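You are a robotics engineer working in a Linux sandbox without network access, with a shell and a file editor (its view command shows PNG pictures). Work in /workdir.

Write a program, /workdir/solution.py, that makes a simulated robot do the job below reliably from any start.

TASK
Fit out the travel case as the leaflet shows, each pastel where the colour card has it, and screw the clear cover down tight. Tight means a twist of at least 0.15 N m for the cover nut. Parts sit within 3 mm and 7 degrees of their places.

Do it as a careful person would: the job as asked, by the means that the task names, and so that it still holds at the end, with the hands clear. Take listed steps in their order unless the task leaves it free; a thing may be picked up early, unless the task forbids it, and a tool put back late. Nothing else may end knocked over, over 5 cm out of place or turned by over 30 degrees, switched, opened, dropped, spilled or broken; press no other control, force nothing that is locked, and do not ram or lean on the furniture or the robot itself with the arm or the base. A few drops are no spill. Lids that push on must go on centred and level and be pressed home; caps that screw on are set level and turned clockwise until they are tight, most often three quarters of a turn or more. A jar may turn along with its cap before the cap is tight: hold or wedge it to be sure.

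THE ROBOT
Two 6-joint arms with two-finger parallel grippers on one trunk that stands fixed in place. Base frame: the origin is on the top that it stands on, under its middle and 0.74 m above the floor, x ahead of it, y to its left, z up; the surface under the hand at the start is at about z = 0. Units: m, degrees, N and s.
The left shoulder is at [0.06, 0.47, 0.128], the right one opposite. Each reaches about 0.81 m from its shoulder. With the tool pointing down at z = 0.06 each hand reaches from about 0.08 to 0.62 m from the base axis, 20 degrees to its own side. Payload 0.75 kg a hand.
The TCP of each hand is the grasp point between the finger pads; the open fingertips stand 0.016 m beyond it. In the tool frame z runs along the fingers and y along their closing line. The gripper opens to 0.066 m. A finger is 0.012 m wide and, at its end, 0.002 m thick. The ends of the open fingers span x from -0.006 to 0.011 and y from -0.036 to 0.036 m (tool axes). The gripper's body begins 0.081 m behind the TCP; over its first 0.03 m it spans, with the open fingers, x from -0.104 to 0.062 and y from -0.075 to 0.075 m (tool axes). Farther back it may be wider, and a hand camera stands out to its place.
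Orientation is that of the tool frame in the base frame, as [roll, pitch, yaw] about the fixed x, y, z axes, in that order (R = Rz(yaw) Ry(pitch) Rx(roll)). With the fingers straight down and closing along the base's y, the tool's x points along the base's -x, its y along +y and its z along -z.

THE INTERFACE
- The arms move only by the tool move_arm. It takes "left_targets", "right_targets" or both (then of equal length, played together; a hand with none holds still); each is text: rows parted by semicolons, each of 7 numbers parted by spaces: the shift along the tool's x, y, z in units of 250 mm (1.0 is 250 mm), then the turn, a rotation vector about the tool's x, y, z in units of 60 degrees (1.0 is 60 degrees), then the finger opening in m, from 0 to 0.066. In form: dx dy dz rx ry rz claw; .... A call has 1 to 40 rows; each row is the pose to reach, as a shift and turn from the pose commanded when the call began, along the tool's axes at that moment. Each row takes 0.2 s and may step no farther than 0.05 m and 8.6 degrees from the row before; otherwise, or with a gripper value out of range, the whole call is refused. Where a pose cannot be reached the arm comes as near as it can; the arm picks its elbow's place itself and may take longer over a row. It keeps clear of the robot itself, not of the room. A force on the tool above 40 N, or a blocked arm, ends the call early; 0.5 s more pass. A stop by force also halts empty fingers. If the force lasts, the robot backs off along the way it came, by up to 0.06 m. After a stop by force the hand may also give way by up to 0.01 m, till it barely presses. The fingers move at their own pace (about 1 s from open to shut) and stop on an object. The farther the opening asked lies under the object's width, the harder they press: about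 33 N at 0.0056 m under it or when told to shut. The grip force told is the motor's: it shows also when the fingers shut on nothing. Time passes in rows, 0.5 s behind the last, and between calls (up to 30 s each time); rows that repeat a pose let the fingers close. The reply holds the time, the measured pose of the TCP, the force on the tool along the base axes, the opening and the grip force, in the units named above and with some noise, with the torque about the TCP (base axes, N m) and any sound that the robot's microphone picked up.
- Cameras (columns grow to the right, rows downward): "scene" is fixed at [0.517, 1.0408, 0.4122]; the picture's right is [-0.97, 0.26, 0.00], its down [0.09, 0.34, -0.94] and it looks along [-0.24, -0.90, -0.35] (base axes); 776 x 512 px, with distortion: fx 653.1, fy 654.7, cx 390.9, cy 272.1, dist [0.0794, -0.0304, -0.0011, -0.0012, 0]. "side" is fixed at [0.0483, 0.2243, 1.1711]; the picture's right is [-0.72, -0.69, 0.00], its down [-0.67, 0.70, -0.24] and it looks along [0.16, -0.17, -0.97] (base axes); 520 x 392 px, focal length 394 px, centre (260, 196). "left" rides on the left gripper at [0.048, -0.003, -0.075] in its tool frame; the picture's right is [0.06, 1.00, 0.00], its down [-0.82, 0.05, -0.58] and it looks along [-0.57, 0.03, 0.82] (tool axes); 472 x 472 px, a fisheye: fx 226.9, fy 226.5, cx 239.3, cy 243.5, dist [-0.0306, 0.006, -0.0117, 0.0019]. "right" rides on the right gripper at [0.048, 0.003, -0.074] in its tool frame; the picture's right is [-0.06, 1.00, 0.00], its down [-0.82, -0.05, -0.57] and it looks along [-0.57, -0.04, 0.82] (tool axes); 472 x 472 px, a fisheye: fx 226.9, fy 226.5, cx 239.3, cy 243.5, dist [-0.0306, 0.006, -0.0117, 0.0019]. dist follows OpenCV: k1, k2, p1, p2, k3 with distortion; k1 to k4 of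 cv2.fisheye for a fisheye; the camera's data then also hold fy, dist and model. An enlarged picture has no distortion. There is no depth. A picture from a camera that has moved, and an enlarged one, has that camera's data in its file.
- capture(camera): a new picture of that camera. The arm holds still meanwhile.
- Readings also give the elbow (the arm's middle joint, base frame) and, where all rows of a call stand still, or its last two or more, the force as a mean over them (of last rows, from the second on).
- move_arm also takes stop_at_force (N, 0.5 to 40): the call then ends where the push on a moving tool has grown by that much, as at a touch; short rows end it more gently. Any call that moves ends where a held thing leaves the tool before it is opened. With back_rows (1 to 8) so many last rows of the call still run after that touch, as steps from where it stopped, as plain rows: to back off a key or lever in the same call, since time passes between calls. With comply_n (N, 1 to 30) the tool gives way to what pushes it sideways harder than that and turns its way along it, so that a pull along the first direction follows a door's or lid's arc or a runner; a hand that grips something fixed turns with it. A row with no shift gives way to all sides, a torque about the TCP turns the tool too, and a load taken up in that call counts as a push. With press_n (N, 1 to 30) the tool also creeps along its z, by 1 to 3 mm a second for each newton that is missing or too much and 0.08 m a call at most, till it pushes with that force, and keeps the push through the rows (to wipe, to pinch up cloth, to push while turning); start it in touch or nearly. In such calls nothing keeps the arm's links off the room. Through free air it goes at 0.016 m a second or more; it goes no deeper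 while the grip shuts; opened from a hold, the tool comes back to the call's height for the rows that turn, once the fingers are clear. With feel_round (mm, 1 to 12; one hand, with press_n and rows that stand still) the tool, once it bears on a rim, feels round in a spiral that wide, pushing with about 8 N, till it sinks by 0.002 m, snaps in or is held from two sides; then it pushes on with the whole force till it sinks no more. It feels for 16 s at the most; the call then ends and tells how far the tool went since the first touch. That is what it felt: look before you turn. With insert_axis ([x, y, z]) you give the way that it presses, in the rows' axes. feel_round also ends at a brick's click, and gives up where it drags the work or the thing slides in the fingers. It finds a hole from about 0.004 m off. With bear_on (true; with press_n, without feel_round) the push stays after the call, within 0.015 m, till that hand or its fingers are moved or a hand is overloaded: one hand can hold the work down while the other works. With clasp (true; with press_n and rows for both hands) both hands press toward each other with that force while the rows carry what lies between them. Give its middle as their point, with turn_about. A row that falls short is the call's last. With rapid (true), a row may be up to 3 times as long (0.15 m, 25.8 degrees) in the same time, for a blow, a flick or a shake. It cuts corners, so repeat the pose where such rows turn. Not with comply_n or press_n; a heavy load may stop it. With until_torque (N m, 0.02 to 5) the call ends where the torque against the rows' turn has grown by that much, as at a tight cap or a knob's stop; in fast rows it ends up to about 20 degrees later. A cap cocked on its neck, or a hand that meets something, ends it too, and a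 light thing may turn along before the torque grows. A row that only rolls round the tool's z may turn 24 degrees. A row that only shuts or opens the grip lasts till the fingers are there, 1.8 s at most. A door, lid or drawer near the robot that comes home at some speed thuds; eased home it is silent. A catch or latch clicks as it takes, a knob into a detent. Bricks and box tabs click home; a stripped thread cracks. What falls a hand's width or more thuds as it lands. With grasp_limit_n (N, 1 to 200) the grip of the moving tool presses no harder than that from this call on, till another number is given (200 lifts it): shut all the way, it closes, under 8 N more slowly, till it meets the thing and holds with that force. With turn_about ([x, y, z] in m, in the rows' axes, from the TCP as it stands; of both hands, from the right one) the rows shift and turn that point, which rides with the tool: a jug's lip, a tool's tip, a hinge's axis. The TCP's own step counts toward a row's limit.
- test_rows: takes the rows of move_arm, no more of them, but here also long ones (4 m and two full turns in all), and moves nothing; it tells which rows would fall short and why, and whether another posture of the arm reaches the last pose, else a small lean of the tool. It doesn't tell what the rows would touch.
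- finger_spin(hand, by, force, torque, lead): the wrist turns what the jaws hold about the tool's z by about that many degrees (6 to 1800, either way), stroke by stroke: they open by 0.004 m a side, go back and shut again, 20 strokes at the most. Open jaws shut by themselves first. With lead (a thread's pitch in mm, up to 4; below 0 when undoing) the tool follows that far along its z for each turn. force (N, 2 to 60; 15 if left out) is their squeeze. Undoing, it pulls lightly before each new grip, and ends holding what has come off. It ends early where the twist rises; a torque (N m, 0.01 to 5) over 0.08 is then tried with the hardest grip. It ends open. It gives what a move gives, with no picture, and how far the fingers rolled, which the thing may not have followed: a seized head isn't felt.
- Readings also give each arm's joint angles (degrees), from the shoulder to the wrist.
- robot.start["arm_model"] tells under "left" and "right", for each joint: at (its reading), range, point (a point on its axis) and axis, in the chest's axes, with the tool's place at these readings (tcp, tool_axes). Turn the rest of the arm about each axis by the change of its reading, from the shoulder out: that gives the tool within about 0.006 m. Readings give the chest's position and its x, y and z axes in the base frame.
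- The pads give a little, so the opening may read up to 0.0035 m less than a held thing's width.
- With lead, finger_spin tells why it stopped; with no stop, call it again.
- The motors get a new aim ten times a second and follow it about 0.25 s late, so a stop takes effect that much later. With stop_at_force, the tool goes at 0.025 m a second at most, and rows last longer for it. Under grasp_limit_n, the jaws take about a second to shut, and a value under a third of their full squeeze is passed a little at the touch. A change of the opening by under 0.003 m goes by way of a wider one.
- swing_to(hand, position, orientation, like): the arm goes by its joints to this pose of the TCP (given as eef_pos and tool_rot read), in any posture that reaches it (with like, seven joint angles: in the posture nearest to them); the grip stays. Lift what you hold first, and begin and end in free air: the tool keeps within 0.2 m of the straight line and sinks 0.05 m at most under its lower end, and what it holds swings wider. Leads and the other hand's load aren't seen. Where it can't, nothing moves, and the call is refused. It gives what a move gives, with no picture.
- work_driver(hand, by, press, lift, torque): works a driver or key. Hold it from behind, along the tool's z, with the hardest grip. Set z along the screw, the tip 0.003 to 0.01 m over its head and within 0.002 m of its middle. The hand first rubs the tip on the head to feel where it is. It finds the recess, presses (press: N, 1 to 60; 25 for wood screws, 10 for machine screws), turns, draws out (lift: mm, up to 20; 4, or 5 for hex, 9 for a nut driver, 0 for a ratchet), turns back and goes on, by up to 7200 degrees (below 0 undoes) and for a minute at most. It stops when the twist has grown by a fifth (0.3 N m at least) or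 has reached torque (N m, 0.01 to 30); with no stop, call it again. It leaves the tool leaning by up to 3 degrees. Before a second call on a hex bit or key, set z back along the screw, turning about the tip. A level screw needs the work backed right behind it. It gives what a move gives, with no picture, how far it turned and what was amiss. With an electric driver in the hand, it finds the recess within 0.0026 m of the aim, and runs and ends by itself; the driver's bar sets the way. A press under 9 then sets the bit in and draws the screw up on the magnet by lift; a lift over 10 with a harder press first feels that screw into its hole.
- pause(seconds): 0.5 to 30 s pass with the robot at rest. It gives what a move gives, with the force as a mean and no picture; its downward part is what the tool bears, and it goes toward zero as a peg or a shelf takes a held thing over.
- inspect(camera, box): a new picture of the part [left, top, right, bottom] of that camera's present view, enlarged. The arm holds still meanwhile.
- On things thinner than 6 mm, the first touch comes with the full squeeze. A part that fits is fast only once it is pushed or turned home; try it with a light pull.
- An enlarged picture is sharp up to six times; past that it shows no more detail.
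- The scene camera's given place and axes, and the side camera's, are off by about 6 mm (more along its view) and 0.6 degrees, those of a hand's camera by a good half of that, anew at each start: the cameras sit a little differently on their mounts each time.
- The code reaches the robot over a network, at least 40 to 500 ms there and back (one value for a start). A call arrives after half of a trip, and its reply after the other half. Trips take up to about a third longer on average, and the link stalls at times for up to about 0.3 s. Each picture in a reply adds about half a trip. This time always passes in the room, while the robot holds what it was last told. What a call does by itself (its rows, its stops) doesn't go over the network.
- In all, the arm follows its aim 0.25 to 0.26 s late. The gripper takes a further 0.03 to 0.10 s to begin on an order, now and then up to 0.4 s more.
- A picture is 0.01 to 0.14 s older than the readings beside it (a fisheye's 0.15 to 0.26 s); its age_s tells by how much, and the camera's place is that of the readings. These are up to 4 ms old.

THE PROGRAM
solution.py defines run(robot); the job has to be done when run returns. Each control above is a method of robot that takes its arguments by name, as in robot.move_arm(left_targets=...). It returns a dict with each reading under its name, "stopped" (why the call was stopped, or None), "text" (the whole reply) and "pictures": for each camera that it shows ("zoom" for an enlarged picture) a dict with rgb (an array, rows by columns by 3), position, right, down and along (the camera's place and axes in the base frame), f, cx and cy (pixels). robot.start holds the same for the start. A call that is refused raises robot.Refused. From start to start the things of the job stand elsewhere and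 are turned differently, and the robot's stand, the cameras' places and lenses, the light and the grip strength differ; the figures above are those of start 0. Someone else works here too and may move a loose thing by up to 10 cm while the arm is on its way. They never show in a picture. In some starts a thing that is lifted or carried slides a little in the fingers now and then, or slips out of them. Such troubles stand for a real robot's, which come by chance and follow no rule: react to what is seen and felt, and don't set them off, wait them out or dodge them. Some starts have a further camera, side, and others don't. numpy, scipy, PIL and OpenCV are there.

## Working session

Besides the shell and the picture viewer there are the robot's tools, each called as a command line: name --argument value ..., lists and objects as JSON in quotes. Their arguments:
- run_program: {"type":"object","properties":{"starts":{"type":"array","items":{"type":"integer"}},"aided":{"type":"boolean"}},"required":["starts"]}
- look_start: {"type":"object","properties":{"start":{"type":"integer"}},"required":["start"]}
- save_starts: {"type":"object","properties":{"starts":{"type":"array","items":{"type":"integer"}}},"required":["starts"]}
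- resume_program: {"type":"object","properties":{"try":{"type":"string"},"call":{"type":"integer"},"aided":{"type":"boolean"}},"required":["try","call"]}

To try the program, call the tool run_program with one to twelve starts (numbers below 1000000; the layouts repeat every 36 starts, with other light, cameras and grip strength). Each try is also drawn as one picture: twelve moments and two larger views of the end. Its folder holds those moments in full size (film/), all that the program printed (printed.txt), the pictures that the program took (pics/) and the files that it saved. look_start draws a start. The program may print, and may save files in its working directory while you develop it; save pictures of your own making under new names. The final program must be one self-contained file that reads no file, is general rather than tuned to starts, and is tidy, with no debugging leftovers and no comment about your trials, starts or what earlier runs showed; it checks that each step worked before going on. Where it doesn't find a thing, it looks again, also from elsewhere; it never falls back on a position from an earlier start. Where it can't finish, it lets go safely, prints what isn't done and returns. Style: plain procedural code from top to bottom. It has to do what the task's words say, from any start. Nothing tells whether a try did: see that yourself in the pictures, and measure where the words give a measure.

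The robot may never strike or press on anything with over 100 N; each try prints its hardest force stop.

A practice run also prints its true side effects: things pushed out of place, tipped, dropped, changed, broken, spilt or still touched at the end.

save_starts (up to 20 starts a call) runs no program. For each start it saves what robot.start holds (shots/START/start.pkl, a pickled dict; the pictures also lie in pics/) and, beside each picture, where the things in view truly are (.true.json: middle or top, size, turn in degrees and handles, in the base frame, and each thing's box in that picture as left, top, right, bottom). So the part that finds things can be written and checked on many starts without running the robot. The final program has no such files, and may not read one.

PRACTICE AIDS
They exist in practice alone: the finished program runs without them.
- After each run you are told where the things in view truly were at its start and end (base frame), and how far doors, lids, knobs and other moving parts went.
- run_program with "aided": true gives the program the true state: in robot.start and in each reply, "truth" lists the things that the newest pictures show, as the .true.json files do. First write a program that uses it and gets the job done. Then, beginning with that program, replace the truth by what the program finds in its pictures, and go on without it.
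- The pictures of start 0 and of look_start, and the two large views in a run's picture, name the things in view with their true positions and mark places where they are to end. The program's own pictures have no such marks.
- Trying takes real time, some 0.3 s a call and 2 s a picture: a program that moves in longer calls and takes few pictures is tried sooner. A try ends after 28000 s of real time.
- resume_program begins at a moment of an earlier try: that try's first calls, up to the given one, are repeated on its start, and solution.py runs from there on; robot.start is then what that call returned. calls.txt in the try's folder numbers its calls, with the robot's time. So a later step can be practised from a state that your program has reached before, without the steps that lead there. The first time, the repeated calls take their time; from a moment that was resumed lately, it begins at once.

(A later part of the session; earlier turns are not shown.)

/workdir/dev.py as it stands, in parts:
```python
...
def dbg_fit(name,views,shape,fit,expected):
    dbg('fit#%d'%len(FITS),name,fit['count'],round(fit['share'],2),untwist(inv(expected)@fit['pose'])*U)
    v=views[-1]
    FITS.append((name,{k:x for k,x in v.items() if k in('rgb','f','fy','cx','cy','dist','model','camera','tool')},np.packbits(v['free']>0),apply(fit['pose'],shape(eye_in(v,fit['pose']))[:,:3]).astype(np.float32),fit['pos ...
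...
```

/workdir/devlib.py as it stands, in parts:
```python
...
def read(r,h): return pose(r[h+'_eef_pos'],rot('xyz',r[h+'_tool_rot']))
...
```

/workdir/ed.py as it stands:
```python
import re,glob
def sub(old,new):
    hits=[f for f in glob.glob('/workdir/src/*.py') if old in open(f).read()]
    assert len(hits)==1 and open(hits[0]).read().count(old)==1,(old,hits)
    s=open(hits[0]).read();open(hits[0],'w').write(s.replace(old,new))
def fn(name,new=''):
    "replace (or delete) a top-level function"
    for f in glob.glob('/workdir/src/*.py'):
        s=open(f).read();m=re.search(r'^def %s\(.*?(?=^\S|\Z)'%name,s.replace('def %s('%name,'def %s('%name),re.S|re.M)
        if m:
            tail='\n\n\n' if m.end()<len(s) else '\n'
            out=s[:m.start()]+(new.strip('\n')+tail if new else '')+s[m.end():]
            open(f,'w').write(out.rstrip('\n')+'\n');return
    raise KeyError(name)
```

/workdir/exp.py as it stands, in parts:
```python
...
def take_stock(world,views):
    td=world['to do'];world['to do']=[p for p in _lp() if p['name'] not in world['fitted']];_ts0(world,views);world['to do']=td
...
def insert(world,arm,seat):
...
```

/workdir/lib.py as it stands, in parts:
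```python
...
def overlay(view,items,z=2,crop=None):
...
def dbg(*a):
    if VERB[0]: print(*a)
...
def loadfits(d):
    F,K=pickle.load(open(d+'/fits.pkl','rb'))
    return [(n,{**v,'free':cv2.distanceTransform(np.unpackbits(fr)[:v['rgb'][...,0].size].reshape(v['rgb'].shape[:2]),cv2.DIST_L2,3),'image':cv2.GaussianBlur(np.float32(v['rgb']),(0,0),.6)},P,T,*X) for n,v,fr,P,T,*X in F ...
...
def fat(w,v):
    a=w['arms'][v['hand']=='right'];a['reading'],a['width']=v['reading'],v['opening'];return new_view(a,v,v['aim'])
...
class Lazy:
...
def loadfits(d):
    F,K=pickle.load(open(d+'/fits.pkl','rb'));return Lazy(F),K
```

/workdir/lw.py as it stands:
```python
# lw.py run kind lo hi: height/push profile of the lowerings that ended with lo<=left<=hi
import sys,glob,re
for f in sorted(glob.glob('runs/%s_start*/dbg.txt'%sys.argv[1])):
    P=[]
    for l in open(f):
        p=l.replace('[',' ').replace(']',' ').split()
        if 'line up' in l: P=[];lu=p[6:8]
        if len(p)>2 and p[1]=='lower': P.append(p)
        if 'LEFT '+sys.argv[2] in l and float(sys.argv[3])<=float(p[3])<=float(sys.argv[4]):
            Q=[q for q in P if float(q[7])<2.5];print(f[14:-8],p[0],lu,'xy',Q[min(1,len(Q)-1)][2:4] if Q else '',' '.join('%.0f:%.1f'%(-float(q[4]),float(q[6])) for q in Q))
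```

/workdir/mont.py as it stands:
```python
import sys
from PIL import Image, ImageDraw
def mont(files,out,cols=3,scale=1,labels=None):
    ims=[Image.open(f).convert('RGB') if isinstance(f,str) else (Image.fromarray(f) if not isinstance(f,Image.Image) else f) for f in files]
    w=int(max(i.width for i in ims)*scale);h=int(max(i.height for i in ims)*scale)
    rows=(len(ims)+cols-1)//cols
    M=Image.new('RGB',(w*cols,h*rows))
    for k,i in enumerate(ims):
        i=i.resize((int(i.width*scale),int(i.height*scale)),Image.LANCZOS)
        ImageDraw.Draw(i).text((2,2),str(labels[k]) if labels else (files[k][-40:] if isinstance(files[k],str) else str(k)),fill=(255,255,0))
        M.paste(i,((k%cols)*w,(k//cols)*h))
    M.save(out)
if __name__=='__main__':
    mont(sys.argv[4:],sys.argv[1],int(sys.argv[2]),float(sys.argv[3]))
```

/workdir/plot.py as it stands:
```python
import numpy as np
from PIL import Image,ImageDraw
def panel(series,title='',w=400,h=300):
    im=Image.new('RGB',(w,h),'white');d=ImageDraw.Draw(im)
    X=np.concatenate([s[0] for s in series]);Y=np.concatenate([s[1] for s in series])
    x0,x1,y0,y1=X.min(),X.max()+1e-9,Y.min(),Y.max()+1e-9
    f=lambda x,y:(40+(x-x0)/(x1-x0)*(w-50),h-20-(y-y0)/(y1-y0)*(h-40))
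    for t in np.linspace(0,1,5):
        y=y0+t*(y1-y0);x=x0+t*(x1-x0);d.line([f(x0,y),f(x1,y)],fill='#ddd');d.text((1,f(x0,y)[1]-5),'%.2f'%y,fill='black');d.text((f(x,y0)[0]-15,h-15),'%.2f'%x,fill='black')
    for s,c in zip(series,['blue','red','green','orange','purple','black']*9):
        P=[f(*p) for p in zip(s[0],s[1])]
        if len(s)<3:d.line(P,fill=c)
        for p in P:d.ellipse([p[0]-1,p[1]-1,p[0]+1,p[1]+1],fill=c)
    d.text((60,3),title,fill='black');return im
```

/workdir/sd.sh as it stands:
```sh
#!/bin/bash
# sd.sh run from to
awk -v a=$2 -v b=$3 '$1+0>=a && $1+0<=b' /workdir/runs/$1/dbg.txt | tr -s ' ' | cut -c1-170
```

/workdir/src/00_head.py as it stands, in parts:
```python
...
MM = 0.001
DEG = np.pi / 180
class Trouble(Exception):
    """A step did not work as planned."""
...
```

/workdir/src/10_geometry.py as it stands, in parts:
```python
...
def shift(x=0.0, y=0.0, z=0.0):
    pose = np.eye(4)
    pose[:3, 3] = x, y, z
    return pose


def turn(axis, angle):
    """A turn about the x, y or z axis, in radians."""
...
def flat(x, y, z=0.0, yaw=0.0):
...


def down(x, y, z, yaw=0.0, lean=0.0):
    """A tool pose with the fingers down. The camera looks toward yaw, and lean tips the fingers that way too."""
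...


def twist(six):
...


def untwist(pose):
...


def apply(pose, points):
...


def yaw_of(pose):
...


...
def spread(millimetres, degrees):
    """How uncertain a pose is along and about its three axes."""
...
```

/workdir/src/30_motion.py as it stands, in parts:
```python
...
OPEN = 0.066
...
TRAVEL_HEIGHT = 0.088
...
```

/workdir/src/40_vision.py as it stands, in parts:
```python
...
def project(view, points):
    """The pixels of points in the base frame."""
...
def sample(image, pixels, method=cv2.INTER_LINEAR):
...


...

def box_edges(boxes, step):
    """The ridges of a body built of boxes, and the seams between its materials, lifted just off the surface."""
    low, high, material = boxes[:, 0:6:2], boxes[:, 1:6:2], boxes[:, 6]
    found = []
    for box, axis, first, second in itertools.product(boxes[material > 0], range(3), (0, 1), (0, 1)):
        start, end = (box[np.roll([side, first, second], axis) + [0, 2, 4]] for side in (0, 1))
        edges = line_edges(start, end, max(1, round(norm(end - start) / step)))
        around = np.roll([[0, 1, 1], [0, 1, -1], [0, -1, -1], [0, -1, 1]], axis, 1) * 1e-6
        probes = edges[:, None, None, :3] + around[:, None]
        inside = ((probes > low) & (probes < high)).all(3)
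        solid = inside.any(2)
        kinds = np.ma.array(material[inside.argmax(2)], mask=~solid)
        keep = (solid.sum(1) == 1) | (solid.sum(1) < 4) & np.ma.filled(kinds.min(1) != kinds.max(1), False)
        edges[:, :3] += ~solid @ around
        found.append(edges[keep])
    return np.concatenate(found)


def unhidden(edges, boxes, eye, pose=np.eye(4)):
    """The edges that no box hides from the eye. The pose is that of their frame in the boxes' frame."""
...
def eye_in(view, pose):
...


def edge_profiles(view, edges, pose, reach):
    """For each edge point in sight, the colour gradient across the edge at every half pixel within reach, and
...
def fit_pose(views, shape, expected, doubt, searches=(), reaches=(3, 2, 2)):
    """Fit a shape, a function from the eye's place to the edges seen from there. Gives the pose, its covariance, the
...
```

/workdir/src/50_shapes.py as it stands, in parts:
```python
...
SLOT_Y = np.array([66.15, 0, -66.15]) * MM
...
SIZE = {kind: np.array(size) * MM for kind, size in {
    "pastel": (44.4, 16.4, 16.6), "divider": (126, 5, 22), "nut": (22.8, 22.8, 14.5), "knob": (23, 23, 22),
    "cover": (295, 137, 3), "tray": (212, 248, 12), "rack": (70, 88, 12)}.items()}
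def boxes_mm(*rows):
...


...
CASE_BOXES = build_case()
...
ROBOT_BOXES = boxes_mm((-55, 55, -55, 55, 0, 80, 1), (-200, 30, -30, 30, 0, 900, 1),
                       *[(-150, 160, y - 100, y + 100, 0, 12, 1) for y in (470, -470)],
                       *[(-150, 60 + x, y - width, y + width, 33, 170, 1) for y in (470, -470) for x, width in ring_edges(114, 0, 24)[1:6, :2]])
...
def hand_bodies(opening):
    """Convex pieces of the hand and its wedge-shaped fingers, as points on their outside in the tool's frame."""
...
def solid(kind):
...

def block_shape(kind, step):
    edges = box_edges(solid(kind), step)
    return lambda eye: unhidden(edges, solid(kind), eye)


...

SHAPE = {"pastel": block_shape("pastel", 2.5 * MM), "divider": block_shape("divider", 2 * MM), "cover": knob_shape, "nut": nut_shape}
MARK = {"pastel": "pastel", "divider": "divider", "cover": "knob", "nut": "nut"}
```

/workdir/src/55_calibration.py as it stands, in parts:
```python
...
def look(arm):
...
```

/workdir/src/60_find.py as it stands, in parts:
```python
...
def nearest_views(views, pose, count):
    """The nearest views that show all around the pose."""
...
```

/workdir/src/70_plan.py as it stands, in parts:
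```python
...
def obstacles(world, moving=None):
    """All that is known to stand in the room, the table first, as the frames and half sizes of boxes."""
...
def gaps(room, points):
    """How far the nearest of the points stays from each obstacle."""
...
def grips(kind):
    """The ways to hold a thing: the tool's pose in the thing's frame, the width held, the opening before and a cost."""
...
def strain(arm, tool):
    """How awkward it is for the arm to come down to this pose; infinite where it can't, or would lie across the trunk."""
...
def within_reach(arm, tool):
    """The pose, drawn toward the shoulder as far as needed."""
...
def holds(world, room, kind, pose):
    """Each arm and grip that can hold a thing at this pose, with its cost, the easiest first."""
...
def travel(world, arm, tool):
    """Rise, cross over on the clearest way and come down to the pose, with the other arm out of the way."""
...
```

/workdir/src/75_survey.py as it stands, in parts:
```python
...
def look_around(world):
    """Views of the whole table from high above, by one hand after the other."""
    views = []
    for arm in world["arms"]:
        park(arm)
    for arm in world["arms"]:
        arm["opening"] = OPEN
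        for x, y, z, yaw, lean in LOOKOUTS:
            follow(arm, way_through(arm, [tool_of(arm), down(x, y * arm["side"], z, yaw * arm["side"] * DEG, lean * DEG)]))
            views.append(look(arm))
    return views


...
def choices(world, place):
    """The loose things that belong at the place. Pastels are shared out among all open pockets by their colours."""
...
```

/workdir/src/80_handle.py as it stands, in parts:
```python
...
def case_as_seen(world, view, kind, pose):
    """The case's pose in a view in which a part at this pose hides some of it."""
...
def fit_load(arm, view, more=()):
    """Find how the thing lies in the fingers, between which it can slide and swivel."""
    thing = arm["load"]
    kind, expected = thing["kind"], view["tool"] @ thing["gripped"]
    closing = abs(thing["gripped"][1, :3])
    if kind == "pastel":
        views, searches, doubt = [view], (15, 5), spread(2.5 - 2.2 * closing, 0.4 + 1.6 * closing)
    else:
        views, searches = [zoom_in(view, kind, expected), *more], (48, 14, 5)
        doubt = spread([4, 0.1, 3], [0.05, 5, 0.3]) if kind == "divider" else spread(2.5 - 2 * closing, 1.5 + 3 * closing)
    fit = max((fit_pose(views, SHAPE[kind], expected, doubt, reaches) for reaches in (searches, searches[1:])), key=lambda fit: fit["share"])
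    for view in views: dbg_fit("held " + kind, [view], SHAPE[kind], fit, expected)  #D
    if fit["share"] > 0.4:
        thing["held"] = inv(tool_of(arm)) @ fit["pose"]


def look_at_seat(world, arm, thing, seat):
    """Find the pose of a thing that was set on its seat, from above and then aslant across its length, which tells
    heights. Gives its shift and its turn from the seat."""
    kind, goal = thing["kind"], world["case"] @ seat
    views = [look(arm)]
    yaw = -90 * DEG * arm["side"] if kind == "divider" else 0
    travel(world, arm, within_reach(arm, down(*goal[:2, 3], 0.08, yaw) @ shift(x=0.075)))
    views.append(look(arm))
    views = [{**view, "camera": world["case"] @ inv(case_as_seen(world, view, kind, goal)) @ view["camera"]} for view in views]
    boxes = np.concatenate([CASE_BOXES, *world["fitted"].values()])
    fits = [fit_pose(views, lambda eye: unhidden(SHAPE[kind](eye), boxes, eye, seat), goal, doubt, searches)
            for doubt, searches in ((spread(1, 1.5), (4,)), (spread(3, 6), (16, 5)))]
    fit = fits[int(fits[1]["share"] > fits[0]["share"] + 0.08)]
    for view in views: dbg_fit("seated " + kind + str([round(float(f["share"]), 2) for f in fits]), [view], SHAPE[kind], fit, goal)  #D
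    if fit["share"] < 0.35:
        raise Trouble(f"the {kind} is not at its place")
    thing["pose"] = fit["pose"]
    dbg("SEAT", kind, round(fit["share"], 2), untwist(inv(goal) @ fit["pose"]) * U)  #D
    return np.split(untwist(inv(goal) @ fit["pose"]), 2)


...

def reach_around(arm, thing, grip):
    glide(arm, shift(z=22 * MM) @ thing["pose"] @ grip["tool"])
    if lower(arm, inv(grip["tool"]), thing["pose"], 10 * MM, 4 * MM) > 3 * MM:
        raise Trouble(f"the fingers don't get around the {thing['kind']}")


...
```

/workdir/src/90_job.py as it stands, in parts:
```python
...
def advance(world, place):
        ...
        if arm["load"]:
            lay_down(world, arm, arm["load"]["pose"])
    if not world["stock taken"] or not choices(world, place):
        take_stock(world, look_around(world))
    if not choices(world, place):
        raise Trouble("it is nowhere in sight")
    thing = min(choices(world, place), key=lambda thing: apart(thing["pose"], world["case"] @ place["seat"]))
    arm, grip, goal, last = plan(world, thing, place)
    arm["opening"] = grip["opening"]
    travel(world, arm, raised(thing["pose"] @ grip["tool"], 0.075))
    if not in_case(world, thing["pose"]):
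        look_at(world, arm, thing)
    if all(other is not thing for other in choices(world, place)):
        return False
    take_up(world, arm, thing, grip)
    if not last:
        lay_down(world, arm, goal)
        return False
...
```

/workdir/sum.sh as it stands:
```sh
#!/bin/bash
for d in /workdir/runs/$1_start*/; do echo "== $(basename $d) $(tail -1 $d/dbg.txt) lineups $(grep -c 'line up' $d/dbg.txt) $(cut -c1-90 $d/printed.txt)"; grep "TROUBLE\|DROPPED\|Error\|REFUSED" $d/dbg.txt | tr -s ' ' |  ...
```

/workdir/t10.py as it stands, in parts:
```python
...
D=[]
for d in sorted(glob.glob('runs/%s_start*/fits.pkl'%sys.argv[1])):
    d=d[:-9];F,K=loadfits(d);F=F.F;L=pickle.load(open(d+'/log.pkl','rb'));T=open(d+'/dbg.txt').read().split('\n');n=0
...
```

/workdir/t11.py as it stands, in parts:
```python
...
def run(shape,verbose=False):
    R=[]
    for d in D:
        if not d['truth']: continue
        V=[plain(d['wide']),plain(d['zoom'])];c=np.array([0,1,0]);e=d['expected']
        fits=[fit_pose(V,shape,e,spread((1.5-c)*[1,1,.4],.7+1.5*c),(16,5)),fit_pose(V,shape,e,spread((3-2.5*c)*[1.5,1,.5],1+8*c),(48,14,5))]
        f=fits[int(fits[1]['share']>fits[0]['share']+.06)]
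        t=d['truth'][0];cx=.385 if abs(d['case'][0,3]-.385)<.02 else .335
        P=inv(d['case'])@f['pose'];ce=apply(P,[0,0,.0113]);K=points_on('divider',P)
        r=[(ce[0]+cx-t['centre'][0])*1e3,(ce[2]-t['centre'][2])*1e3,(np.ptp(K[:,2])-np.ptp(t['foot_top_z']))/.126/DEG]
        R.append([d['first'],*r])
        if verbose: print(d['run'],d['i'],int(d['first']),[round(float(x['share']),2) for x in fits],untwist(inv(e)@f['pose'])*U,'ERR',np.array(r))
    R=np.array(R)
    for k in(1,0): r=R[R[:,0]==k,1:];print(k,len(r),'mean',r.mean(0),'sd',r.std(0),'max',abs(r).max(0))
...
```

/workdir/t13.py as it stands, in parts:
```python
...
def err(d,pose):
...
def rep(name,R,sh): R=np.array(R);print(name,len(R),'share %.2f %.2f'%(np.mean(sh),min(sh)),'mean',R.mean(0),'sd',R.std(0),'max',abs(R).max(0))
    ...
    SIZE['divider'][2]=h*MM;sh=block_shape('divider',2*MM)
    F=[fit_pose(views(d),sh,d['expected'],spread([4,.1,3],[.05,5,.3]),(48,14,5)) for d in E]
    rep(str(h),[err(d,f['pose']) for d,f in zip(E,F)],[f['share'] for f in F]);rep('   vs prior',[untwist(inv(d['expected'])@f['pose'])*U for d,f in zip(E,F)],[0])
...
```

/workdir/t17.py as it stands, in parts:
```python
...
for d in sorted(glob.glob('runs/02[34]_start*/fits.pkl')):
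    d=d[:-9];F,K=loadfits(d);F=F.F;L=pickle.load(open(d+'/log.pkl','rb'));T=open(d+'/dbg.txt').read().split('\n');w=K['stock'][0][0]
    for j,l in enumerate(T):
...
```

```bash
cd /workdir; ./sum.sh 025 3 | grep -v "not seated" | cut -c1-100; cat runs/025_*/dbg.txt | grep "LEFT divider" | awk '{printf "%s ",$4}'; echo; cat > t20.py <<'E'
# seated checks with truth -> SV.pkl
from lib import *
D=[]
for d in sorted(f for r in sys.argv[1:] for f in glob.glob('runs/%s_start*/fits.pkl'%r)):
    d=d[:-9];F,K=loadfits(d);F=F.F;L=pickle.load(open(d+'/log.pkl','rb'));T=open(d+'/dbg.txt').read().split('\n')
    for j,l in enumerate(T):
        p=l.split()
        if len(p)>2 and p[2]=='seated' and ' seated ' in T[j+1]:
            i=int(p[1][4:]);c=int(p[0]);kind=p[3].split('[')[0]
            tr=sorted((t for t in L[c][2]['truth'] if kind.replace('pastel','stick') in t['name']),key=lambda t:norm(t['centre']-F[i][5][:3,3]))[:1]
            D.append(dict(run=d[5:].replace('start',''),i=i,kind=kind,goal=F[i][5],case=K['stock'][0][0]['case'],F=F[i:i+2],truth=tr and tr[0],cs=[T[j-k].split()[3:5] for k in(2,1)],line=l))
pickle.dump(D,open('SV.pkl','wb'));print(len(D))
for d in D:
    t=d['truth']
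    if t and t['centre'][2]>.0185: print(d['run'],d['i'],t['name'][:5],t['centre'][2],t['tilt'],t['foot_top_z'],[c[1] for c in d['cs']],' '.join(d['line'].split()[3:]))
for k in('divider','pastel'):
    R=np.array([untwist(inv(d['goal'])@d['F'][0][4])*U for d in D if d['kind']==k and d['truth']['centre'][2]<.0185]);print(k,len(R),R.mean(0),R.std(0),abs(R).max(0))
E
python3 t20.py 025
```

```text
== 025_start15 333 real time 783 cpu 39 lineups 8 
== 025_start18 417 real time 830 cpu 42 lineups 13 
== 025_start2 313 real time 667 cpu 42 lineups 7 
== 025_start27 357 real time 757 cpu 39 lineups 8 
== 025_start3 368 real time 785 cpu 40 lineups 8 
== 025_start31 404 real time 940 cpu 52 lineups 10 
87 TROUBLE the divider is not where it was
== 025_start32 366 real time 815 cpu 46 lineups 8 
94 TROUBLE the divider is not where it was
== 025_start4 421 real time 893 cpu 72 lineups 4 Stopped: no grip takes the pastel to its place. Not
222 TROUBLE the pastel slipped out of the fingers
222 DROPPED [303.6 109.51 62.9 ] [303.69 109.06 13.8 ] 0.0
== 025_start5 395 real time 781 cpu 42 lineups 9 
== 025_start8 334 real time 676 cpu 49 lineups 6 
89 TROUBLE the divider is not where it was
-0.5 1.1 -0.3 -0.0 20.4 1.3 14.8 -0.2 -0.6 0.1 1.3 -0.3 -0.0 -0.7 0.3 7.5 5.1 0.5 -1.2 -0.2 12.8 0.1 -0.2 -0.0 -0.0 0.5 0.0 -0.1 0.4 -0.6 -0.8 -0.0 1.1 -0.0 1.4 
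73
025_15 48 brown 0.021 8 [0.01, 0.033] ['0.89', '0.77'] pastel[0.56, 0.84] 122 0.84 [ 4.11 0.23 3.59 0.66 -7.62 -0.2 ]
025_15 61 black 0.022 8 [0.01, 0.033] ['0.84', '0.81'] pastel[0.57, 0.68] 120 0.68 [-5.58 1.07 4.42 0.06 7.61 0.48]
025_18 60 brown 0.022 8 [0.01, 0.033] ['0.85', '0.79'] pastel[0.52, 0.73] 107 0.73 [-10.76 -0.26 4.3 -1.23 3.79 0.41]
025_18 77 black 0.022 8 [0.01, 0.033] ['0.73', '0.76'] pastel[0.51, 0.61] 140 0.61 [-4.85 -0.29 1.63 -2.27 -8.62 0.07]
025_2 46 brown 0.022 9 [0.01, 0.033] ['0.88', '0.73'] pastel[0.43, 0.88] 112 0.88 [ 6.58 -1.03 3.74 -0.74 -8.34 -0.61]
025_2 59 black 0.021 23 [0.01, 0.032] ['0.74', '0.79'] pastel[0.57, 0.59] 124 0.57 [-0.13 -1.79 -0.43 1.84 -0.04 0.26]
025_27 48 brown 0.021 8 [0.01, 0.033] ['0.87', '0.79'] pastel[0.55, 0.66] 118 0.66 [-5.53 0.67 2.97 -0.61 -7.1 -0.47]
025_27 54 brown 0.022 9 [0.01, 0.033] ['0.92', '0.89'] pastel[0.51, 0.93] 122 0.93 [ 6.54 -0.54 3.48 0.04 -7.67 -1.23]
025_27 67 black 0.021 25 [0.01, 0.032] ['0.75', '0.83'] pastel[0.62, 0.59] 124 0.62 [-0.57 -1.35 -0.24 1. -0.6 0.38]
025_3 32 case  0.026 5 [0.009, 0.044] ['0.95', '0.85'] divider[0.83, 0.96] 165 0.96 [ 3.32 -0.38 8.46 -1.56 5.77 0.01]
025_3 40 case  0.024 5 [0.008, 0.041] ['0.89', '0.88'] divider[0.87, 1.0] 187 1.0 [-0.76 0.21 6.87 0.29 4.04 -0.22]
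025_3 64 brown 0.022 8 [0.01, 0.033] ['0.89', '0.92'] pastel[0.72, 0.54] 101 0.72 [-0.61 -0.13 1.48 0.4 -1.44 -0.46]
025_3 71 black 0.021 8 [0.01, 0.033] ['0.8', '0.89'] pastel[0.57, 0.56] 122 0.57 [-0.17 -0.32 0.96 0.29 0.8 -0.34]
025_31 57 brown 0.021 26 [0.01, 0.033] ['0.89', '0.88'] pastel[0.55, 0.67] 91 0.67 [-7.41 0.26 6.73 -0.12 -6.57 -0.77]
025_31 63 brown 0.022 9 [0.01, 0.034] ['0.91', '0.81'] pastel[0.33, 0.77] 124 0.77 [11.78 0.28 4.38 -0.69 -8.17 0.29]
025_31 76 black 0.022 8 [0.01, 0.033] ['0.79', '0.87'] pastel[0.68, 0.71] 122 0.68 [-0.03 -0.01 0.63 -0.27 -0.46 0.04]
025_32 48 brown 0.022 8 [0.01, 0.033] ['0.89', '0.89'] pastel[0.58, 0.67] 98 0.67 [-7.05 -0.45 4.4 -2.57 -4.96 -0.1 ]
025_32 63 black 0.022 8 [0.01, 0.033] ['0.77', '0.83'] pastel[0.57, 0.56] 122 0.57 [ 0.14 -0.26 0.95 0.56 0.3 0.1 ]
025_4 49 brown 0.022 8 [0.01, 0.033] ['0.9', '0.83'] pastel[0.55, 0.64] 95 0.64 [-5.93 0.25 3.8 1.03 -6.52 -0.6 ]
025_5 46 brown 0.021 8 [0.01, 0.033] ['0.86', '0.76'] pastel[0.67, 0.72] 106 0.67 [-1.39 1.02 2.19 0.21 -1.6 -0.46]
025_5 52 brown 0.021 8 [0.01, 0.033] ['0.93', '0.79'] pastel[0.68, 0.88] 124 0.88 [ 3.69 -0.37 3.49 -0.03 -7.63 0.28]
025_5 67 black 0.021 63 [0.01, 0.033] ['0.91', '0.8'] pastel[0.52, 0.61] 126 0.61 [ 7.95 -0.26 4.83 -6.19 1.23 -0.08]
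025_8 51 brown 0.022 31 [0.01, 0.033] ['0.88', '0.76'] pastel[0.53, 0.58] 124 0.53 [-0.09 0.79 -0.84 0.47 0.28 -0.42]
025_8 58 black 0.021 26 [0.01, 0.033] ['0.76', '0.8'] pastel[0.5, 0.46] 129 0.5 [-0.61 -0.76 -1.79 0.38 -0. 0.25]
divider 30 [-0.07 -0.03  0.61 -0.39 -0.11 -0.08] [0.23 0.22 0.13 0.34 0.23 0.15] [0.53 0.57 0.94 1.24 0.64 0.41]
pastel 19 [ 0.16 -0.1   0.37  0.    0.09  0.07] [0.74 0.52 0.27 0.39 0.32 0.29] [2.46 0.89 0.74 0.96 0.58 0.67]
```

```bash
cd /workdir; cat > t21.py <<'E'
from lib import *
D=pickle.load(open('SV.pkl','rb'));I=[];L=[]
for a in sys.argv[1:]:
    r,i=a.split(':');d=[d for d in D if d['run']==r and d['i']>=int(i)][0];F=Lazy(d['F'])
    for k in range(len(F)):
        v=F[k][1];c=project(v,apply(d['goal'],[0,0,.01]));h=int(v['f']*.04/norm(eye_in(v,d['goal'])))
        I.append(cv2.resize(np.uint8((cv2.getRectSubPix(v['rgb'],(2*h,2*h),tuple(map(float,c)))/255.)**.7*255),(256,256),interpolation=cv2.INTER_CUBIC));L.append('%s t%s'%(a,d['truth']['tilt']))
mont(I,'v/a.png',4,1,L)
E
python3 t21.py 025_3:64 025_3:71 025_8:58 025_31:76 025_15:62 025_15:49
```

```text
(no output)
```

View /workdir/v/a.png

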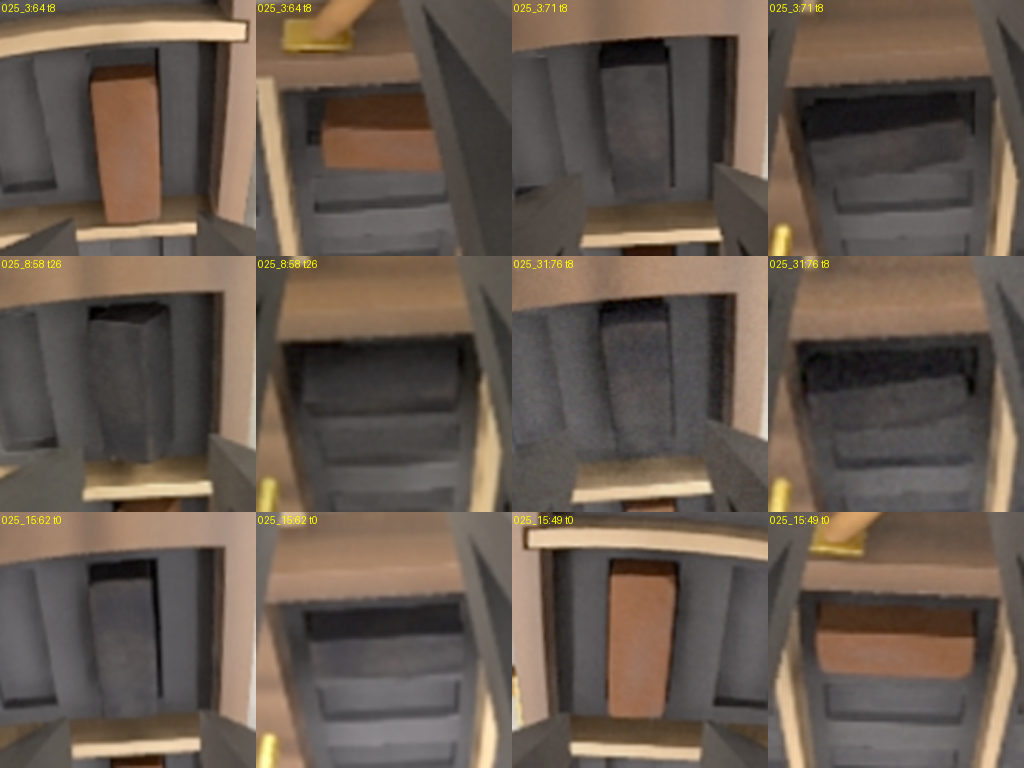

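```bash
cd /workdir; cat > t22.py <<'E'
from lib import *
D=[d for d in pickle.load(open('SV.pkl','rb')) if d['kind']=='pastel']
B=np.concatenate([CASE_BOXES,boxes_mm(*[(-64,64,y/MM-3.5,y/MM+3.5,6,30,0) for y in SLOT_Y])])
def about(T): return shift(z=8.3*MM)@T@shift(z=-8.3*MM)
H=[np.eye(4)]+[about(shift(s*x*MM,0,3.4*MM)@turn('y',-s*8*DEG)) for s in(1,-1) for x in(4,7,10)]+[about(shift(0,s*y*MM,3.5*MM)@turn('x',s*r*DEG)) for s in(1,-1) for y,r in((0,26),(3,26),(6,-26))]
def score(V,sh,T):
    g=np.concatenate([edge_profiles(v,sh(eye_in(v,T)),T,3)[0] for v in V]);s=np.sqrt(norm(g,axis=2)+1)
    return s[:,6].mean(),(s[:,6]-s.mean(1)).mean(),np.log(s[:,6]/s.mean(1)).mean()
def region(V,T,seat):
    "mean colour spread within the faces"
    l,w,h=SIZE['pastel'];u,v_=np.meshgrid(np.linspace(-.47,.47,24),np.linspace(-.42,.42,9));u=u.ravel();v_=v_.ravel();o=0*u;tot=n=0
    for v in V:
        e=eye_in(v,T)
        for P in (np.c_[u*l,v_*w,o+h+1e-5],np.c_[u*l,o+np.sign(e[1])*(w/2+1e-5),h/2+v_*h]):
            if P[0,2]<h and abs(e[1])<.3*norm(e): continue
            P=unhidden(P,B,e,seat)
            if len(P)<10: continue
            px=project(v,apply(T,P));ok=sample(v['free'],px)>2
            if ok.sum()<10: continue
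            c=np.log(sample(v['image'],px)[ok]+10);tot+=np.minimum(norm(c-np.median(c,0),axis=1),.4).sum();n+=len(c)
    return -tot/n
out=[]
for d in D:
    F=Lazy(d['F']);V=[F[k][1] for k in range(len(F))];seat=inv(d['case'])@d['goal'];R=[]
    for v in V: v['image']=np.float32(90*np.log(v['image']+20)) if len(sys.argv)>1 else v['image']
    for h in H:
        sh=lambda eye:unhidden(SHAPE['pastel'](eye),B,eye,seat@h)
        f=fit_pose(V,sh,d['goal']@h,spread([1,1,.5],[1.5,.7,1.2]),(4,));R.append([f['share'],*score(V,sh,f['pose']),region(V,f['pose'],seat@h)])
    R=np.array(R);out.append((d['truth']['centre'][2]>.0185,d['run'],d['i'],d['truth']['name'][:5],d['truth']['tilt'],R[1:].max(0)-R[0],R[0],R[:,2].argmax()))
G=np.array([o[5] for o in out if not o[0]]);Bd=np.array([o[5] for o in out if o[0]]);np.set_printoptions(precision=3)
print('good gain max',G.max(0),'mean',G.mean(0),'\nbad gain min',Bd.min(0),'mean',Bd.mean(0),'overlap',(Bd<G.max(0)).sum(0))
G=np.array([o[6] for o in out if not o[0]]);Bd=np.array([o[6] for o in out if o[0]]);print('H0 good min',G.min(0),'bad max',Bd.max(0))
for o in sorted(out,key=lambda o:abs(o[5][3]))[:6]: print(*o)
E
python3 t22.py; python3 t22.py log | head -3
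```

```text
good gain max [-0.153 -0.098 -0.181 -0.077 -0.003] mean [-0.234 -1.061 -0.766 -0.184 -0.03 ] 
bad gain min [0.025 0.275 0.106 0.022 0.001] mean [0.256 0.823 0.503 0.134 0.031] overlap [0 0 0 0 0]
H0 good min [ 0.71   2.95   0.702  0.241 -0.152] bad max [ 0.652  4.429  1.099  0.241 -0.122]
True 025_27 67 black 25 [0.03  0.373 0.141 0.022 0.056] [ 0.629  2.69   0.533  0.175 -0.218] 8
True 025_8 51 brown 31 [0.082 0.412 0.136 0.027 0.033] [ 0.514  3.29   0.545  0.131 -0.174] 8
True 025_32 48 brown 8 [0.115 0.645 0.331 0.032 0.021] [ 0.574  3.995  1.038  0.241 -0.159] 5
True 025_8 58 black 26 [0.177 0.424 0.139 0.041 0.024] [ 0.43   2.53   0.419  0.124 -0.167] 8
True 025_2 59 black 23 [0.086 0.275 0.106 0.044 0.024] [ 0.566  2.843  0.508  0.138 -0.196] 8
False 025_32 56 brown 0 [-0.153 -0.523 -0.201 -0.077 -0.033] [ 0.71   4.512  1.205  0.251 -0.108] 0
good gain max [-0.031 -0.376 -0.249 -0.08  -0.004] mean [-0.153 -1.079 -0.722 -0.174 -0.017] 
bad gain min [-0.034  0.455  0.161  0.011  0.002] mean [0.231 0.995 0.628 0.154 0.016] overlap [1 0 0 0 0]
H0 good min [ 0.597  4.397  1.147  0.249 -0.03 ] bad max [ 0.74   4.836  1.206  0.235 -0.027]
```

```bash
cd /workdir; for s in 8 31 32; do grep -A1 "fit#[0-9]* divider" runs/025_start$s/dbg.txt | grep -v "^--" | tr -s ' ' | paste - - | cut -c1-140; done; cat runs/02[345]_*/dbg.txt | grep "fit#[0-9]* divider" | awk '{h[int($5*10)]++} END{for(i=0;i<=10;i++) printf "%d:%d ",i,h[i]; print ""}'; grep -h CARD runs/025_*/dbg.txt | cut -c1-120 | head -3
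```

```text
50 fit#15 divider 215 0.77 [ 0.56 -1.04 -0.23 -0.59 0. -0.03]	50 evidence 1.02 [0.9 0.76 0.58]
89 fit#24 divider 215 0.77 [-8.98 -0.77 -0.19 -0.68 0.02 0.04]	89 evidence 0 None
125 fit#26 divider 215 0.76 [-7.62 -0.68 -0.23 -0.7 0.02 -0.12]	125 evidence 0.92 [1.01 0.87 0.71]
167 fit#35 divider 215 0.82 [ 0.83 -0.98 -0.11 -0.51 0.02 -0.14]	167 evidence 1.03 [0.93 0.8 0.64]
50 fit#15 divider 215 0.87 [ 0.3 -0.27 0.28 -0.15 0.04 -0.04]	50 evidence 1.09 [0.96 0.8 0.62]
87 fit#24 divider 215 0.89 [-1.09 -0.35 0.14 -0.26 0.03 0. ]	87 evidence 0 None
123 fit#26 divider 215 0.89 [-0.76 -0.3 0.15 -0.18 0.02 -0.16]	123 evidence 1.04 [1.01 0.89 0.72]
193 fit#43 divider 215 0.75 [-0.65 -0.26 0.22 -0.47 0.05 0.01]	193 evidence 0.96 [0.95 0.81 0.65]
50 fit#15 divider 215 0.86 [ 0.62 -0.76 -0.21 -0.63 0.02 0.16]	50 evidence 1.12 [0.89 0.74 0.56]
94 fit#24 divider 215 0.79 [-9.78 -0.65 -0.27 -0.69 0.01 0.17]	94 evidence 0 None
130 fit#25 divider 215 0.86 [ 0.77 -0.83 -0.38 -0.72 0. 0.02]	130 evidence 1.05 [0.97 0.84 0.65]
171 fit#34 divider 215 0.81 [ 0.92 -0.47 -0.19 -0.66 0.03 0.02]	171 evidence 1.03 [0.91 0.79 0.62]
0:1 1:2 2:1 3:0 4:1 5:0 6:1 7:8 8:43 9:88 10:0 
34 CARD [0.04 0.09 0.12 0.05 0.03 0.07 0.03 0.03 0.03 0.03 0.04 0.04] [ 0  1  2  3  4  5  6  7  8  9 10 11]
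34 CARD [0.09 0.03 0.04 0.05 0.06 0.12 0.08 0.07 0.15 0.07 0.18 0.15] [ 0  1  2  3  4  5  6  7  8  9 10 11]
34 CARD [0.08 0.06 0.1  0.08 0.04 0.05 0.06 0.05 0.11 0.06 0.02 0.05] [ 0  1  2  3  4  5  6  7  8  9 10 11]
```

```bash
cd /workdir; cat > /tmp/e.py <<'E'
import sys;sys.path.insert(0,'/workdir')
from ed import *
sub('def box_edges(boxes, step):','def box_edges(boxes, step, least=1):')
sub('max(1, round(norm(end - start) / step))','max(least, round(norm(end - start) / step))')
sub('''def block_shape(kind, step):
    edges = box_edges(solid(kind), step)''','''def block_shape(kind):
    edges = box_edges(solid(kind), 2.5 * MM, 7)''')
sub('block_shape("pastel", 2.5 * MM)','block_shape("pastel")');sub('block_shape("divider", 2 * MM)','block_shape("divider")')
fn('look_at_seat','''def resting_poses(kind):
    """How a thing may come to rest at its seat: home, or with an end or a side or all of it on the rim."""
    rows = {"pastel": [(4, 0, 3.4, 0, 8), (7, 0, 3.4, 0, 8), (10, 0, 3.4, 0, 8), (0, 3, 3.5, 26, 0), (0, 6, 6, 0, 0)],
            "divider": [(0, 0, 6, 0, 5), (2, 0, 11.5, 0, 10.5), (0, 2, 23, 0, 0)],
            "cover": [(0, 0, 8.5, 0, 3.5), (2, 0, 17, 0, 0)], "nut": [(0, 0, z, 0, 0) for z in (3, 6, 14)]}[kind]
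    middle = shift(z=SIZE[kind][2] / 2)
    return [np.eye(4)] + [middle @ twist(spread([side * x, side * y, z], [side * roll, -side * pitch, 0])) @ inv(middle)
                          for x, y, z, roll, pitch in rows for side in (1, -1)]


def look_at_seat(world, arm, thing, seat):
    """Find the pose of a thing that was set on its seat, from above and then aslant across its length, which tells
    heights. Gives its shift and its turn from the seat."""
    kind, goal = thing["kind"], world["case"] @ seat
    views = [look(arm)]
    arm["opening"], yaw = OPEN, -90 * DEG * arm["side"] * (kind == "divider")
    travel(world, arm, within_reach(arm, flat(*goal[:2, 3], 0, yaw) @ down(-0.03, 0, TRAVEL_HEIGHT, 0, 20 * DEG)))
    views.append(look(arm))
    views = [{**view, "camera": world["case"] @ inv(case_as_seen(world, view, kind, goal)) @ view["camera"]} for view in views]
    boxes = np.concatenate([CASE_BOXES, *world["fitted"].values()])
    fits = [fit_pose(views, lambda eye: unhidden(SHAPE[kind](eye), boxes, eye, seat @ rest), goal @ rest, spread(1, 1.2), (4,))
            for rest in resting_poses(kind)]
    fit = max(fits, key=lambda fit: fit["share"])
    for view in views: dbg_fit("seated " + kind + str([round(float(f["share"]), 2) for f in (fits[0], max(fits[1:], key=lambda f: f["share"]))]), [view], SHAPE[kind], fit, goal)  #D
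    if fit["share"] < 0.45:
        raise Trouble(f"the {kind} is not at its place")
    thing["pose"] = fit["pose"]
    dbg("SEAT", kind, round(fit["share"], 2), untwist(inv(goal) @ fit["pose"]) * U)  #D
    return np.split(untwist(inv(goal) @ fit["pose"]), 2)''')
sub('''    arm["opening"] = grip["opening"]
    travel(''','''    arm["opening"] = OPEN
    travel(''')
sub('''def reach_around(arm, thing, grip):
''','''def reach_around(arm, thing, grip):
    arm["opening"] = grip["opening"]
''')
E
python3 /tmp/e.py; cat > /tmp/t.py <<'E'
import sys;sys.path.insert(0,'/workdir')
from t13 import *
E=[d for d in D if d['kind']=='divider' and not d['seated'] and d['truth']]
for nm,EE in(('first',[d for d in E if d['first']]),):
    F=[max((fit_pose(views(d),SHAPE['divider'],d['expected'],spread([4,.1,3],[.05,5,.3]),S) for S in((48,14,5),(14,5))),key=lambda f:f['share']) for d in EE]
    rep(nm,[err(d,f['pose']) for d,f in zip(EE,F)],[f['share'] for f in F])
for s,i in((8,24),(8,26),(32,24)):
    n,v,P,T,X=loadfits('runs/025_start%d'%s)[0][i];f=fit_pose([v],SHAPE['divider'],X,spread([4,4,.7],[.3,.3,3]),(8,3));print(f['share'],untwist(inv(X)@f['pose'])*U)
E
python3 /tmp/t.py; python3 lw.py 025 divider 2.5 30; grep -h "held divider" runs/025_*/dbg.txt | tr -s ' ' | cut -d' ' -f6- | uniq | awk '{gsub(/[][]/," ");if($2*$2>4||$4*$4>4||$6*$6>4)print}'
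```

```text
first 60 share 0.81 0.64 mean [ 0.55 -0.2   0.14  0.66] sd [0.84 0.57 1.66 1.23] max [3.89 1.61 4.82 4.86]
0.76373625 [ 0.75 -0.71 -0.42 -0.53 -0.01 -0.05]
0.6868132 [ 0.75 -0.65 -0.41 -0.56 -0.   -0.23]
0.8131868 [ 0.72 -0.58 -0.37 -0.58  0.    0.08]
18 118 ['0.24', '0.25'] xy ['0.61', '1.13'] 25:-0.2 25:0.3 24:0.4 24:0.6 23:1.8 23:3.4 23:4.0 22:2.8 22:4.3 22:3.3 20:4.2
18 181 ['0.11', '0.56'] xy ['-0.01', '-0.83'] 25:1.1 24:-0.0 25:-0.5 23:0.9 22:1.3 21:1.5 20:8.7 20:2.6 18:5.6 18:2.5 15:5.8
3 122 ['0.15', '0.6'] xy ['1.12', '-1.12'] 24:1.8 23:-0.3 23:-0.2 23:0.0 23:0.2 23:0.6 22:1.1 21:1.3 19:5.0 19:4.4 19:2.4 13:2.3 9:3.2 8:7.9
3 170 ['0.26', '0.11'] xy ['-0.48', '-1.'] 24:1.7 23:1.2 22:1.4 21:1.8 20:3.1 19:4.8 19:4.0 15:5.1 12:-0.4 9:2.2 6:3.8 5:5.9
31 148 ['0.07', '0.47'] xy ['0.86', '-0.21'] 25:-0.2 22:0.4 21:2.8 20:4.5 20:3.6 17:5.0 16:3.4 13:4.8
0.78   7.62 -0.19 0.29 0.02 -1.73 0.1  
0.79  -0.93 -0.23 -0.18 0.03 4.35 0.12 
0.81  -0.91 -0.29 -0.51 0.03 4.49 0.1  
0.89  -2.26 -0.03 0.36 0. -1.05 -0.15 
0.88  -4.89 -0.31 -1.57 0.01 -0.27 0.09 
0.7  -0.21 -0.21 -3.94 0. 0.52 0.17 
0.77  -0.57 -0.28 0.46 0.01 7.12 0.22 
0.76  -0.82 -0.21 0.36 0.01 7.2 0.22 
0.78   0.49 -0.28 -2.96 0.01 0.27 0.16 
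0.7   8.94 -0.08 -0.87 0.01 0.06 0.11 
```

```bash
cd /workdir; cat > /tmp/t.py <<'E'
import sys;sys.path.insert(0,'/workdir')
from t13 import *
EE=[d for d in D if d['kind']=='divider' and not d['seated'] and d['truth'] and d['first']]
for st,le in((2,1),(2.5,7)):
    ed=box_edges(solid('divider'),st*MM,le);sh=lambda eye:unhidden(ed,solid('divider'),eye)
    FF=[[fit_pose(views(d),sh,d['expected'],spread([4,.1,3],[.05,5,.3]),S) for S in((48,14,5),(14,5))] for d in EE]
    for k in(0,1): rep(str((st,k)),[err(d,f[k]['pose']) for d,f in zip(EE,FF)],[f[k]['share'] for f in FF])
for d,F in list(zip(EE,FF)):
    if max(abs(err(d,f['pose'])).max() for f in F)>2.5: print(d['run'],d['i'],len(d['F']),d['share'],[(round(float(f['share']),2),err(d,f['pose'])) for f in F],err(d,d['expected']))
E
python3 /tmp/t.py | head -14 | cut -c1-190
```

```text
(2, 0) 60 share 0.83 0.67 mean [ 0.65 -0.19  0.14  0.69] sd [0.99 0.57 1.66 1.24] max [4.2  1.63 4.83 4.84]
(2, 1) 60 share 0.83 0.66 mean [ 0.72 -0.19  0.15  0.68] sd [1.42 0.57 1.63 1.23] max [8.88 1.62 4.62 4.84]
(2.5, 0) 60 share 0.80 0.64 mean [ 0.54 -0.2   0.14  0.66] sd [0.84 0.57 1.66 1.23] max [3.89 1.61 4.82 4.85]
(2.5, 1) 60 share 0.80 0.63 mean [ 0.54 -0.2   0.14  0.66] sd [0.84 0.57 1.66 1.23] max [3.89 1.61 4.82 4.86]
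4 82 2 0.81 [(0.75, array([ 2.87, -0.28, -4.31,  4.85])), (0.75, array([ 2.88, -0.28, -4.31,  4.86]))] [ 3.27 -0.41 -1.91  3.89]
4 114 2 0.81 [(0.73, array([ 2.46,  0.47, -4.82,  4.69])), (0.73, array([ 2.46,  0.47, -4.82,  4.69]))] [ 8.1   0.35 -3.26  2.63]
4 167 1 0.33 [(0.99, array([-0.05, -0.78,  2.58,  0.23])), (0.99, array([-0.05, -0.78,  2.58,  0.24]))] [-0.23 -0.94  1.58  0.19]
4 193 2 0.7 [(0.75, array([ 2.53,  0.15, -4.46,  4.39])), (0.75, array([ 2.53,  0.15, -4.46,  4.39]))] [ 2.92 -0.02 -4.31  2.48]
5 83 2 0.85 [(0.78, array([ 3.89,  0.32, -4.14,  2.34])), (0.78, array([ 3.89,  0.32, -4.14,  2.34]))] [ 3.81  0.19 -3.82  2.43]
8 86 2 0.77 [(0.81, array([ 2.31,  0.6 , -4.61,  4.25])), (0.81, array([ 2.31,  0.6 , -4.61,  4.25]))] [ 4.19  0.48 -4.79  3.32]
8 99 2 0.79 [(0.69, array([ 1.08, -0.18, -4.08,  4.45])), (0.68, array([ 1.07, -0.18, -4.08,  4.45]))] [ 1.87 -0.25 -3.87  3.47]
```

```bash
cd /workdir; python3 - <<'E'
from ed import *
sub('''    fit = max((fit_pose(views, SHAPE[kind], expected, doubt, reaches) for reaches in (searches, searches[1:])), key=lambda fit: fit["share"])
''','''    fit = fit_pose(views, SHAPE[kind], expected, doubt, searches)
''')
E
./sd.sh 024_start3 990 1053 | grep -v "lower\|follow\|case" | cut -c1-130 | tail -14; python3 tr.py 024_start3 blue 1008 1020 2 | tr -s ' ' | cut -c1-150
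```

```text
1009 fit#197 part pastel[0.7, 0.68] 56 0.7 [-0.06 0.13 0.84 -0.33 -0.54 -0.3 ]
1016 PLAN pastel 1 of bay 2 0.6 inf
1017 travel left gap 34 0 25
1019 fit#198 pastel 96 0.32 [-1.27 -3.56 0.01 0.01 0. 3.83]
1019 evidence 0.2 [1.03 1.04 1.04]
1019 TROUBLE the pastel is not where it was
1053 fit#199 pastel 96 0.41 [ 8.76 -1.14 -0.05 -0. 0. -7. ]
1053 evidence -0.94 [1.74 1.77 1.74]
1053 fit#200 pastel 96 0.34 [-7.58 -1.78 -0.17 0. -0.01 0.74]
1053 evidence 0.25 [1.4 1.4 1.35]
1053 cover score 349 49
1053 STOCK missing [] [('pastel', 1.51), ('pastel', 1.35), ('pastel', 1.25)] 14
1053 PLAN pastel 1 of bay 2 inf inf
1053 TROUBLE no grip takes the pastel to its place
1008 capt [110. -55. 26. 17. 34.] y89.0 t1
1010 move [120.6 -58. 32.4] [-0.3, -1.4, 0.3] 0.0161 [112. -55. 18. 9. 26.] y90.0 t0
1012 move [120.1 -54.6 28.3] [-0.2, 1.6, 0.4] 0.0161 [111. -52. 14. 5. 22.] y90.0 t0
1014 move [118.7 -56.5 22.9] [-0.6, -0.1, 4.5] 0.0161 [110. -53. 9. 0. 17.] y90.0 t0
1016 move [119.6 -57.3 87.3] [-0.8, -0.2, -3.5] 0.0272 [110. -53. 8. 0. 17.] y90.0 t0
1018 move [101.5 -53.6 79.1] [0.8, -0.7, 2.6] 0.0272 [ 39. -77. 8. 0. 17.] y89.0 t0
1020 move [101.3 -53.4 86.1] [-1.3, 0.2, -2.3] 0.0272 [ 39. -77. 8. 0. 17.] y89.0 t0
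```

```bash
cd /workdir; cat > /tmp/t.py <<'E'
import sys;sys.path.insert(0,'/workdir')
from lib import *
F,K=loadfits('runs/024_start3');w,V=K['stock'][1];V=[fat(w,v) for v in V];w['colours']=N;take_stock(w,V)
for t in w['loose']: print(t['kind'],t['pose'][:3,3]*1e3,round(yaw_of(t['pose'])/DEG),t['colour'],round(t['evidence'],2))
p=w['to do'][0];t=choices(w,p)[0];print(t['pose'][:3,3]);room=obstacles(w,t)
print([(round(c,1),a['name']) for c,a,g in holds(w,room,'pastel',t['pose'])])
for g in grips('pastel')[::2]:
    tool=t['pose']@g['tool'];s=[strain(a,tool) for a in w['arms']]
    if min(s)<99: print(round(yaw_of(tool)/DEG),round(np.arcsin(g['tool'][2,0])/-DEG),np.array(s),[round(gaps(room,apply(tool,b)).min()*1e3) for b in hand_bodies(g['opening'])])
v=nearest_views(V,t['pose'],2);mont([overlay(x,[box_edges(ROBOT_BOXES[:2],.002)[:,:3]],1) for x in v],'v/a.png',2,1,['',''])
E
python3 /tmp/t.py
```

```text
Traceback (most recent call last):
  File "/tmp/t.py", line 4, in <module>
    for t in w['loose']: print(t['kind'],t['pose'][:3,3]*1e3,round(yaw_of(t['pose'])/DEG),t['colour'],round(t['evidence'],2))
                                                                                          ~^^^^^^^^^^
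KeyError: 'colour'
```

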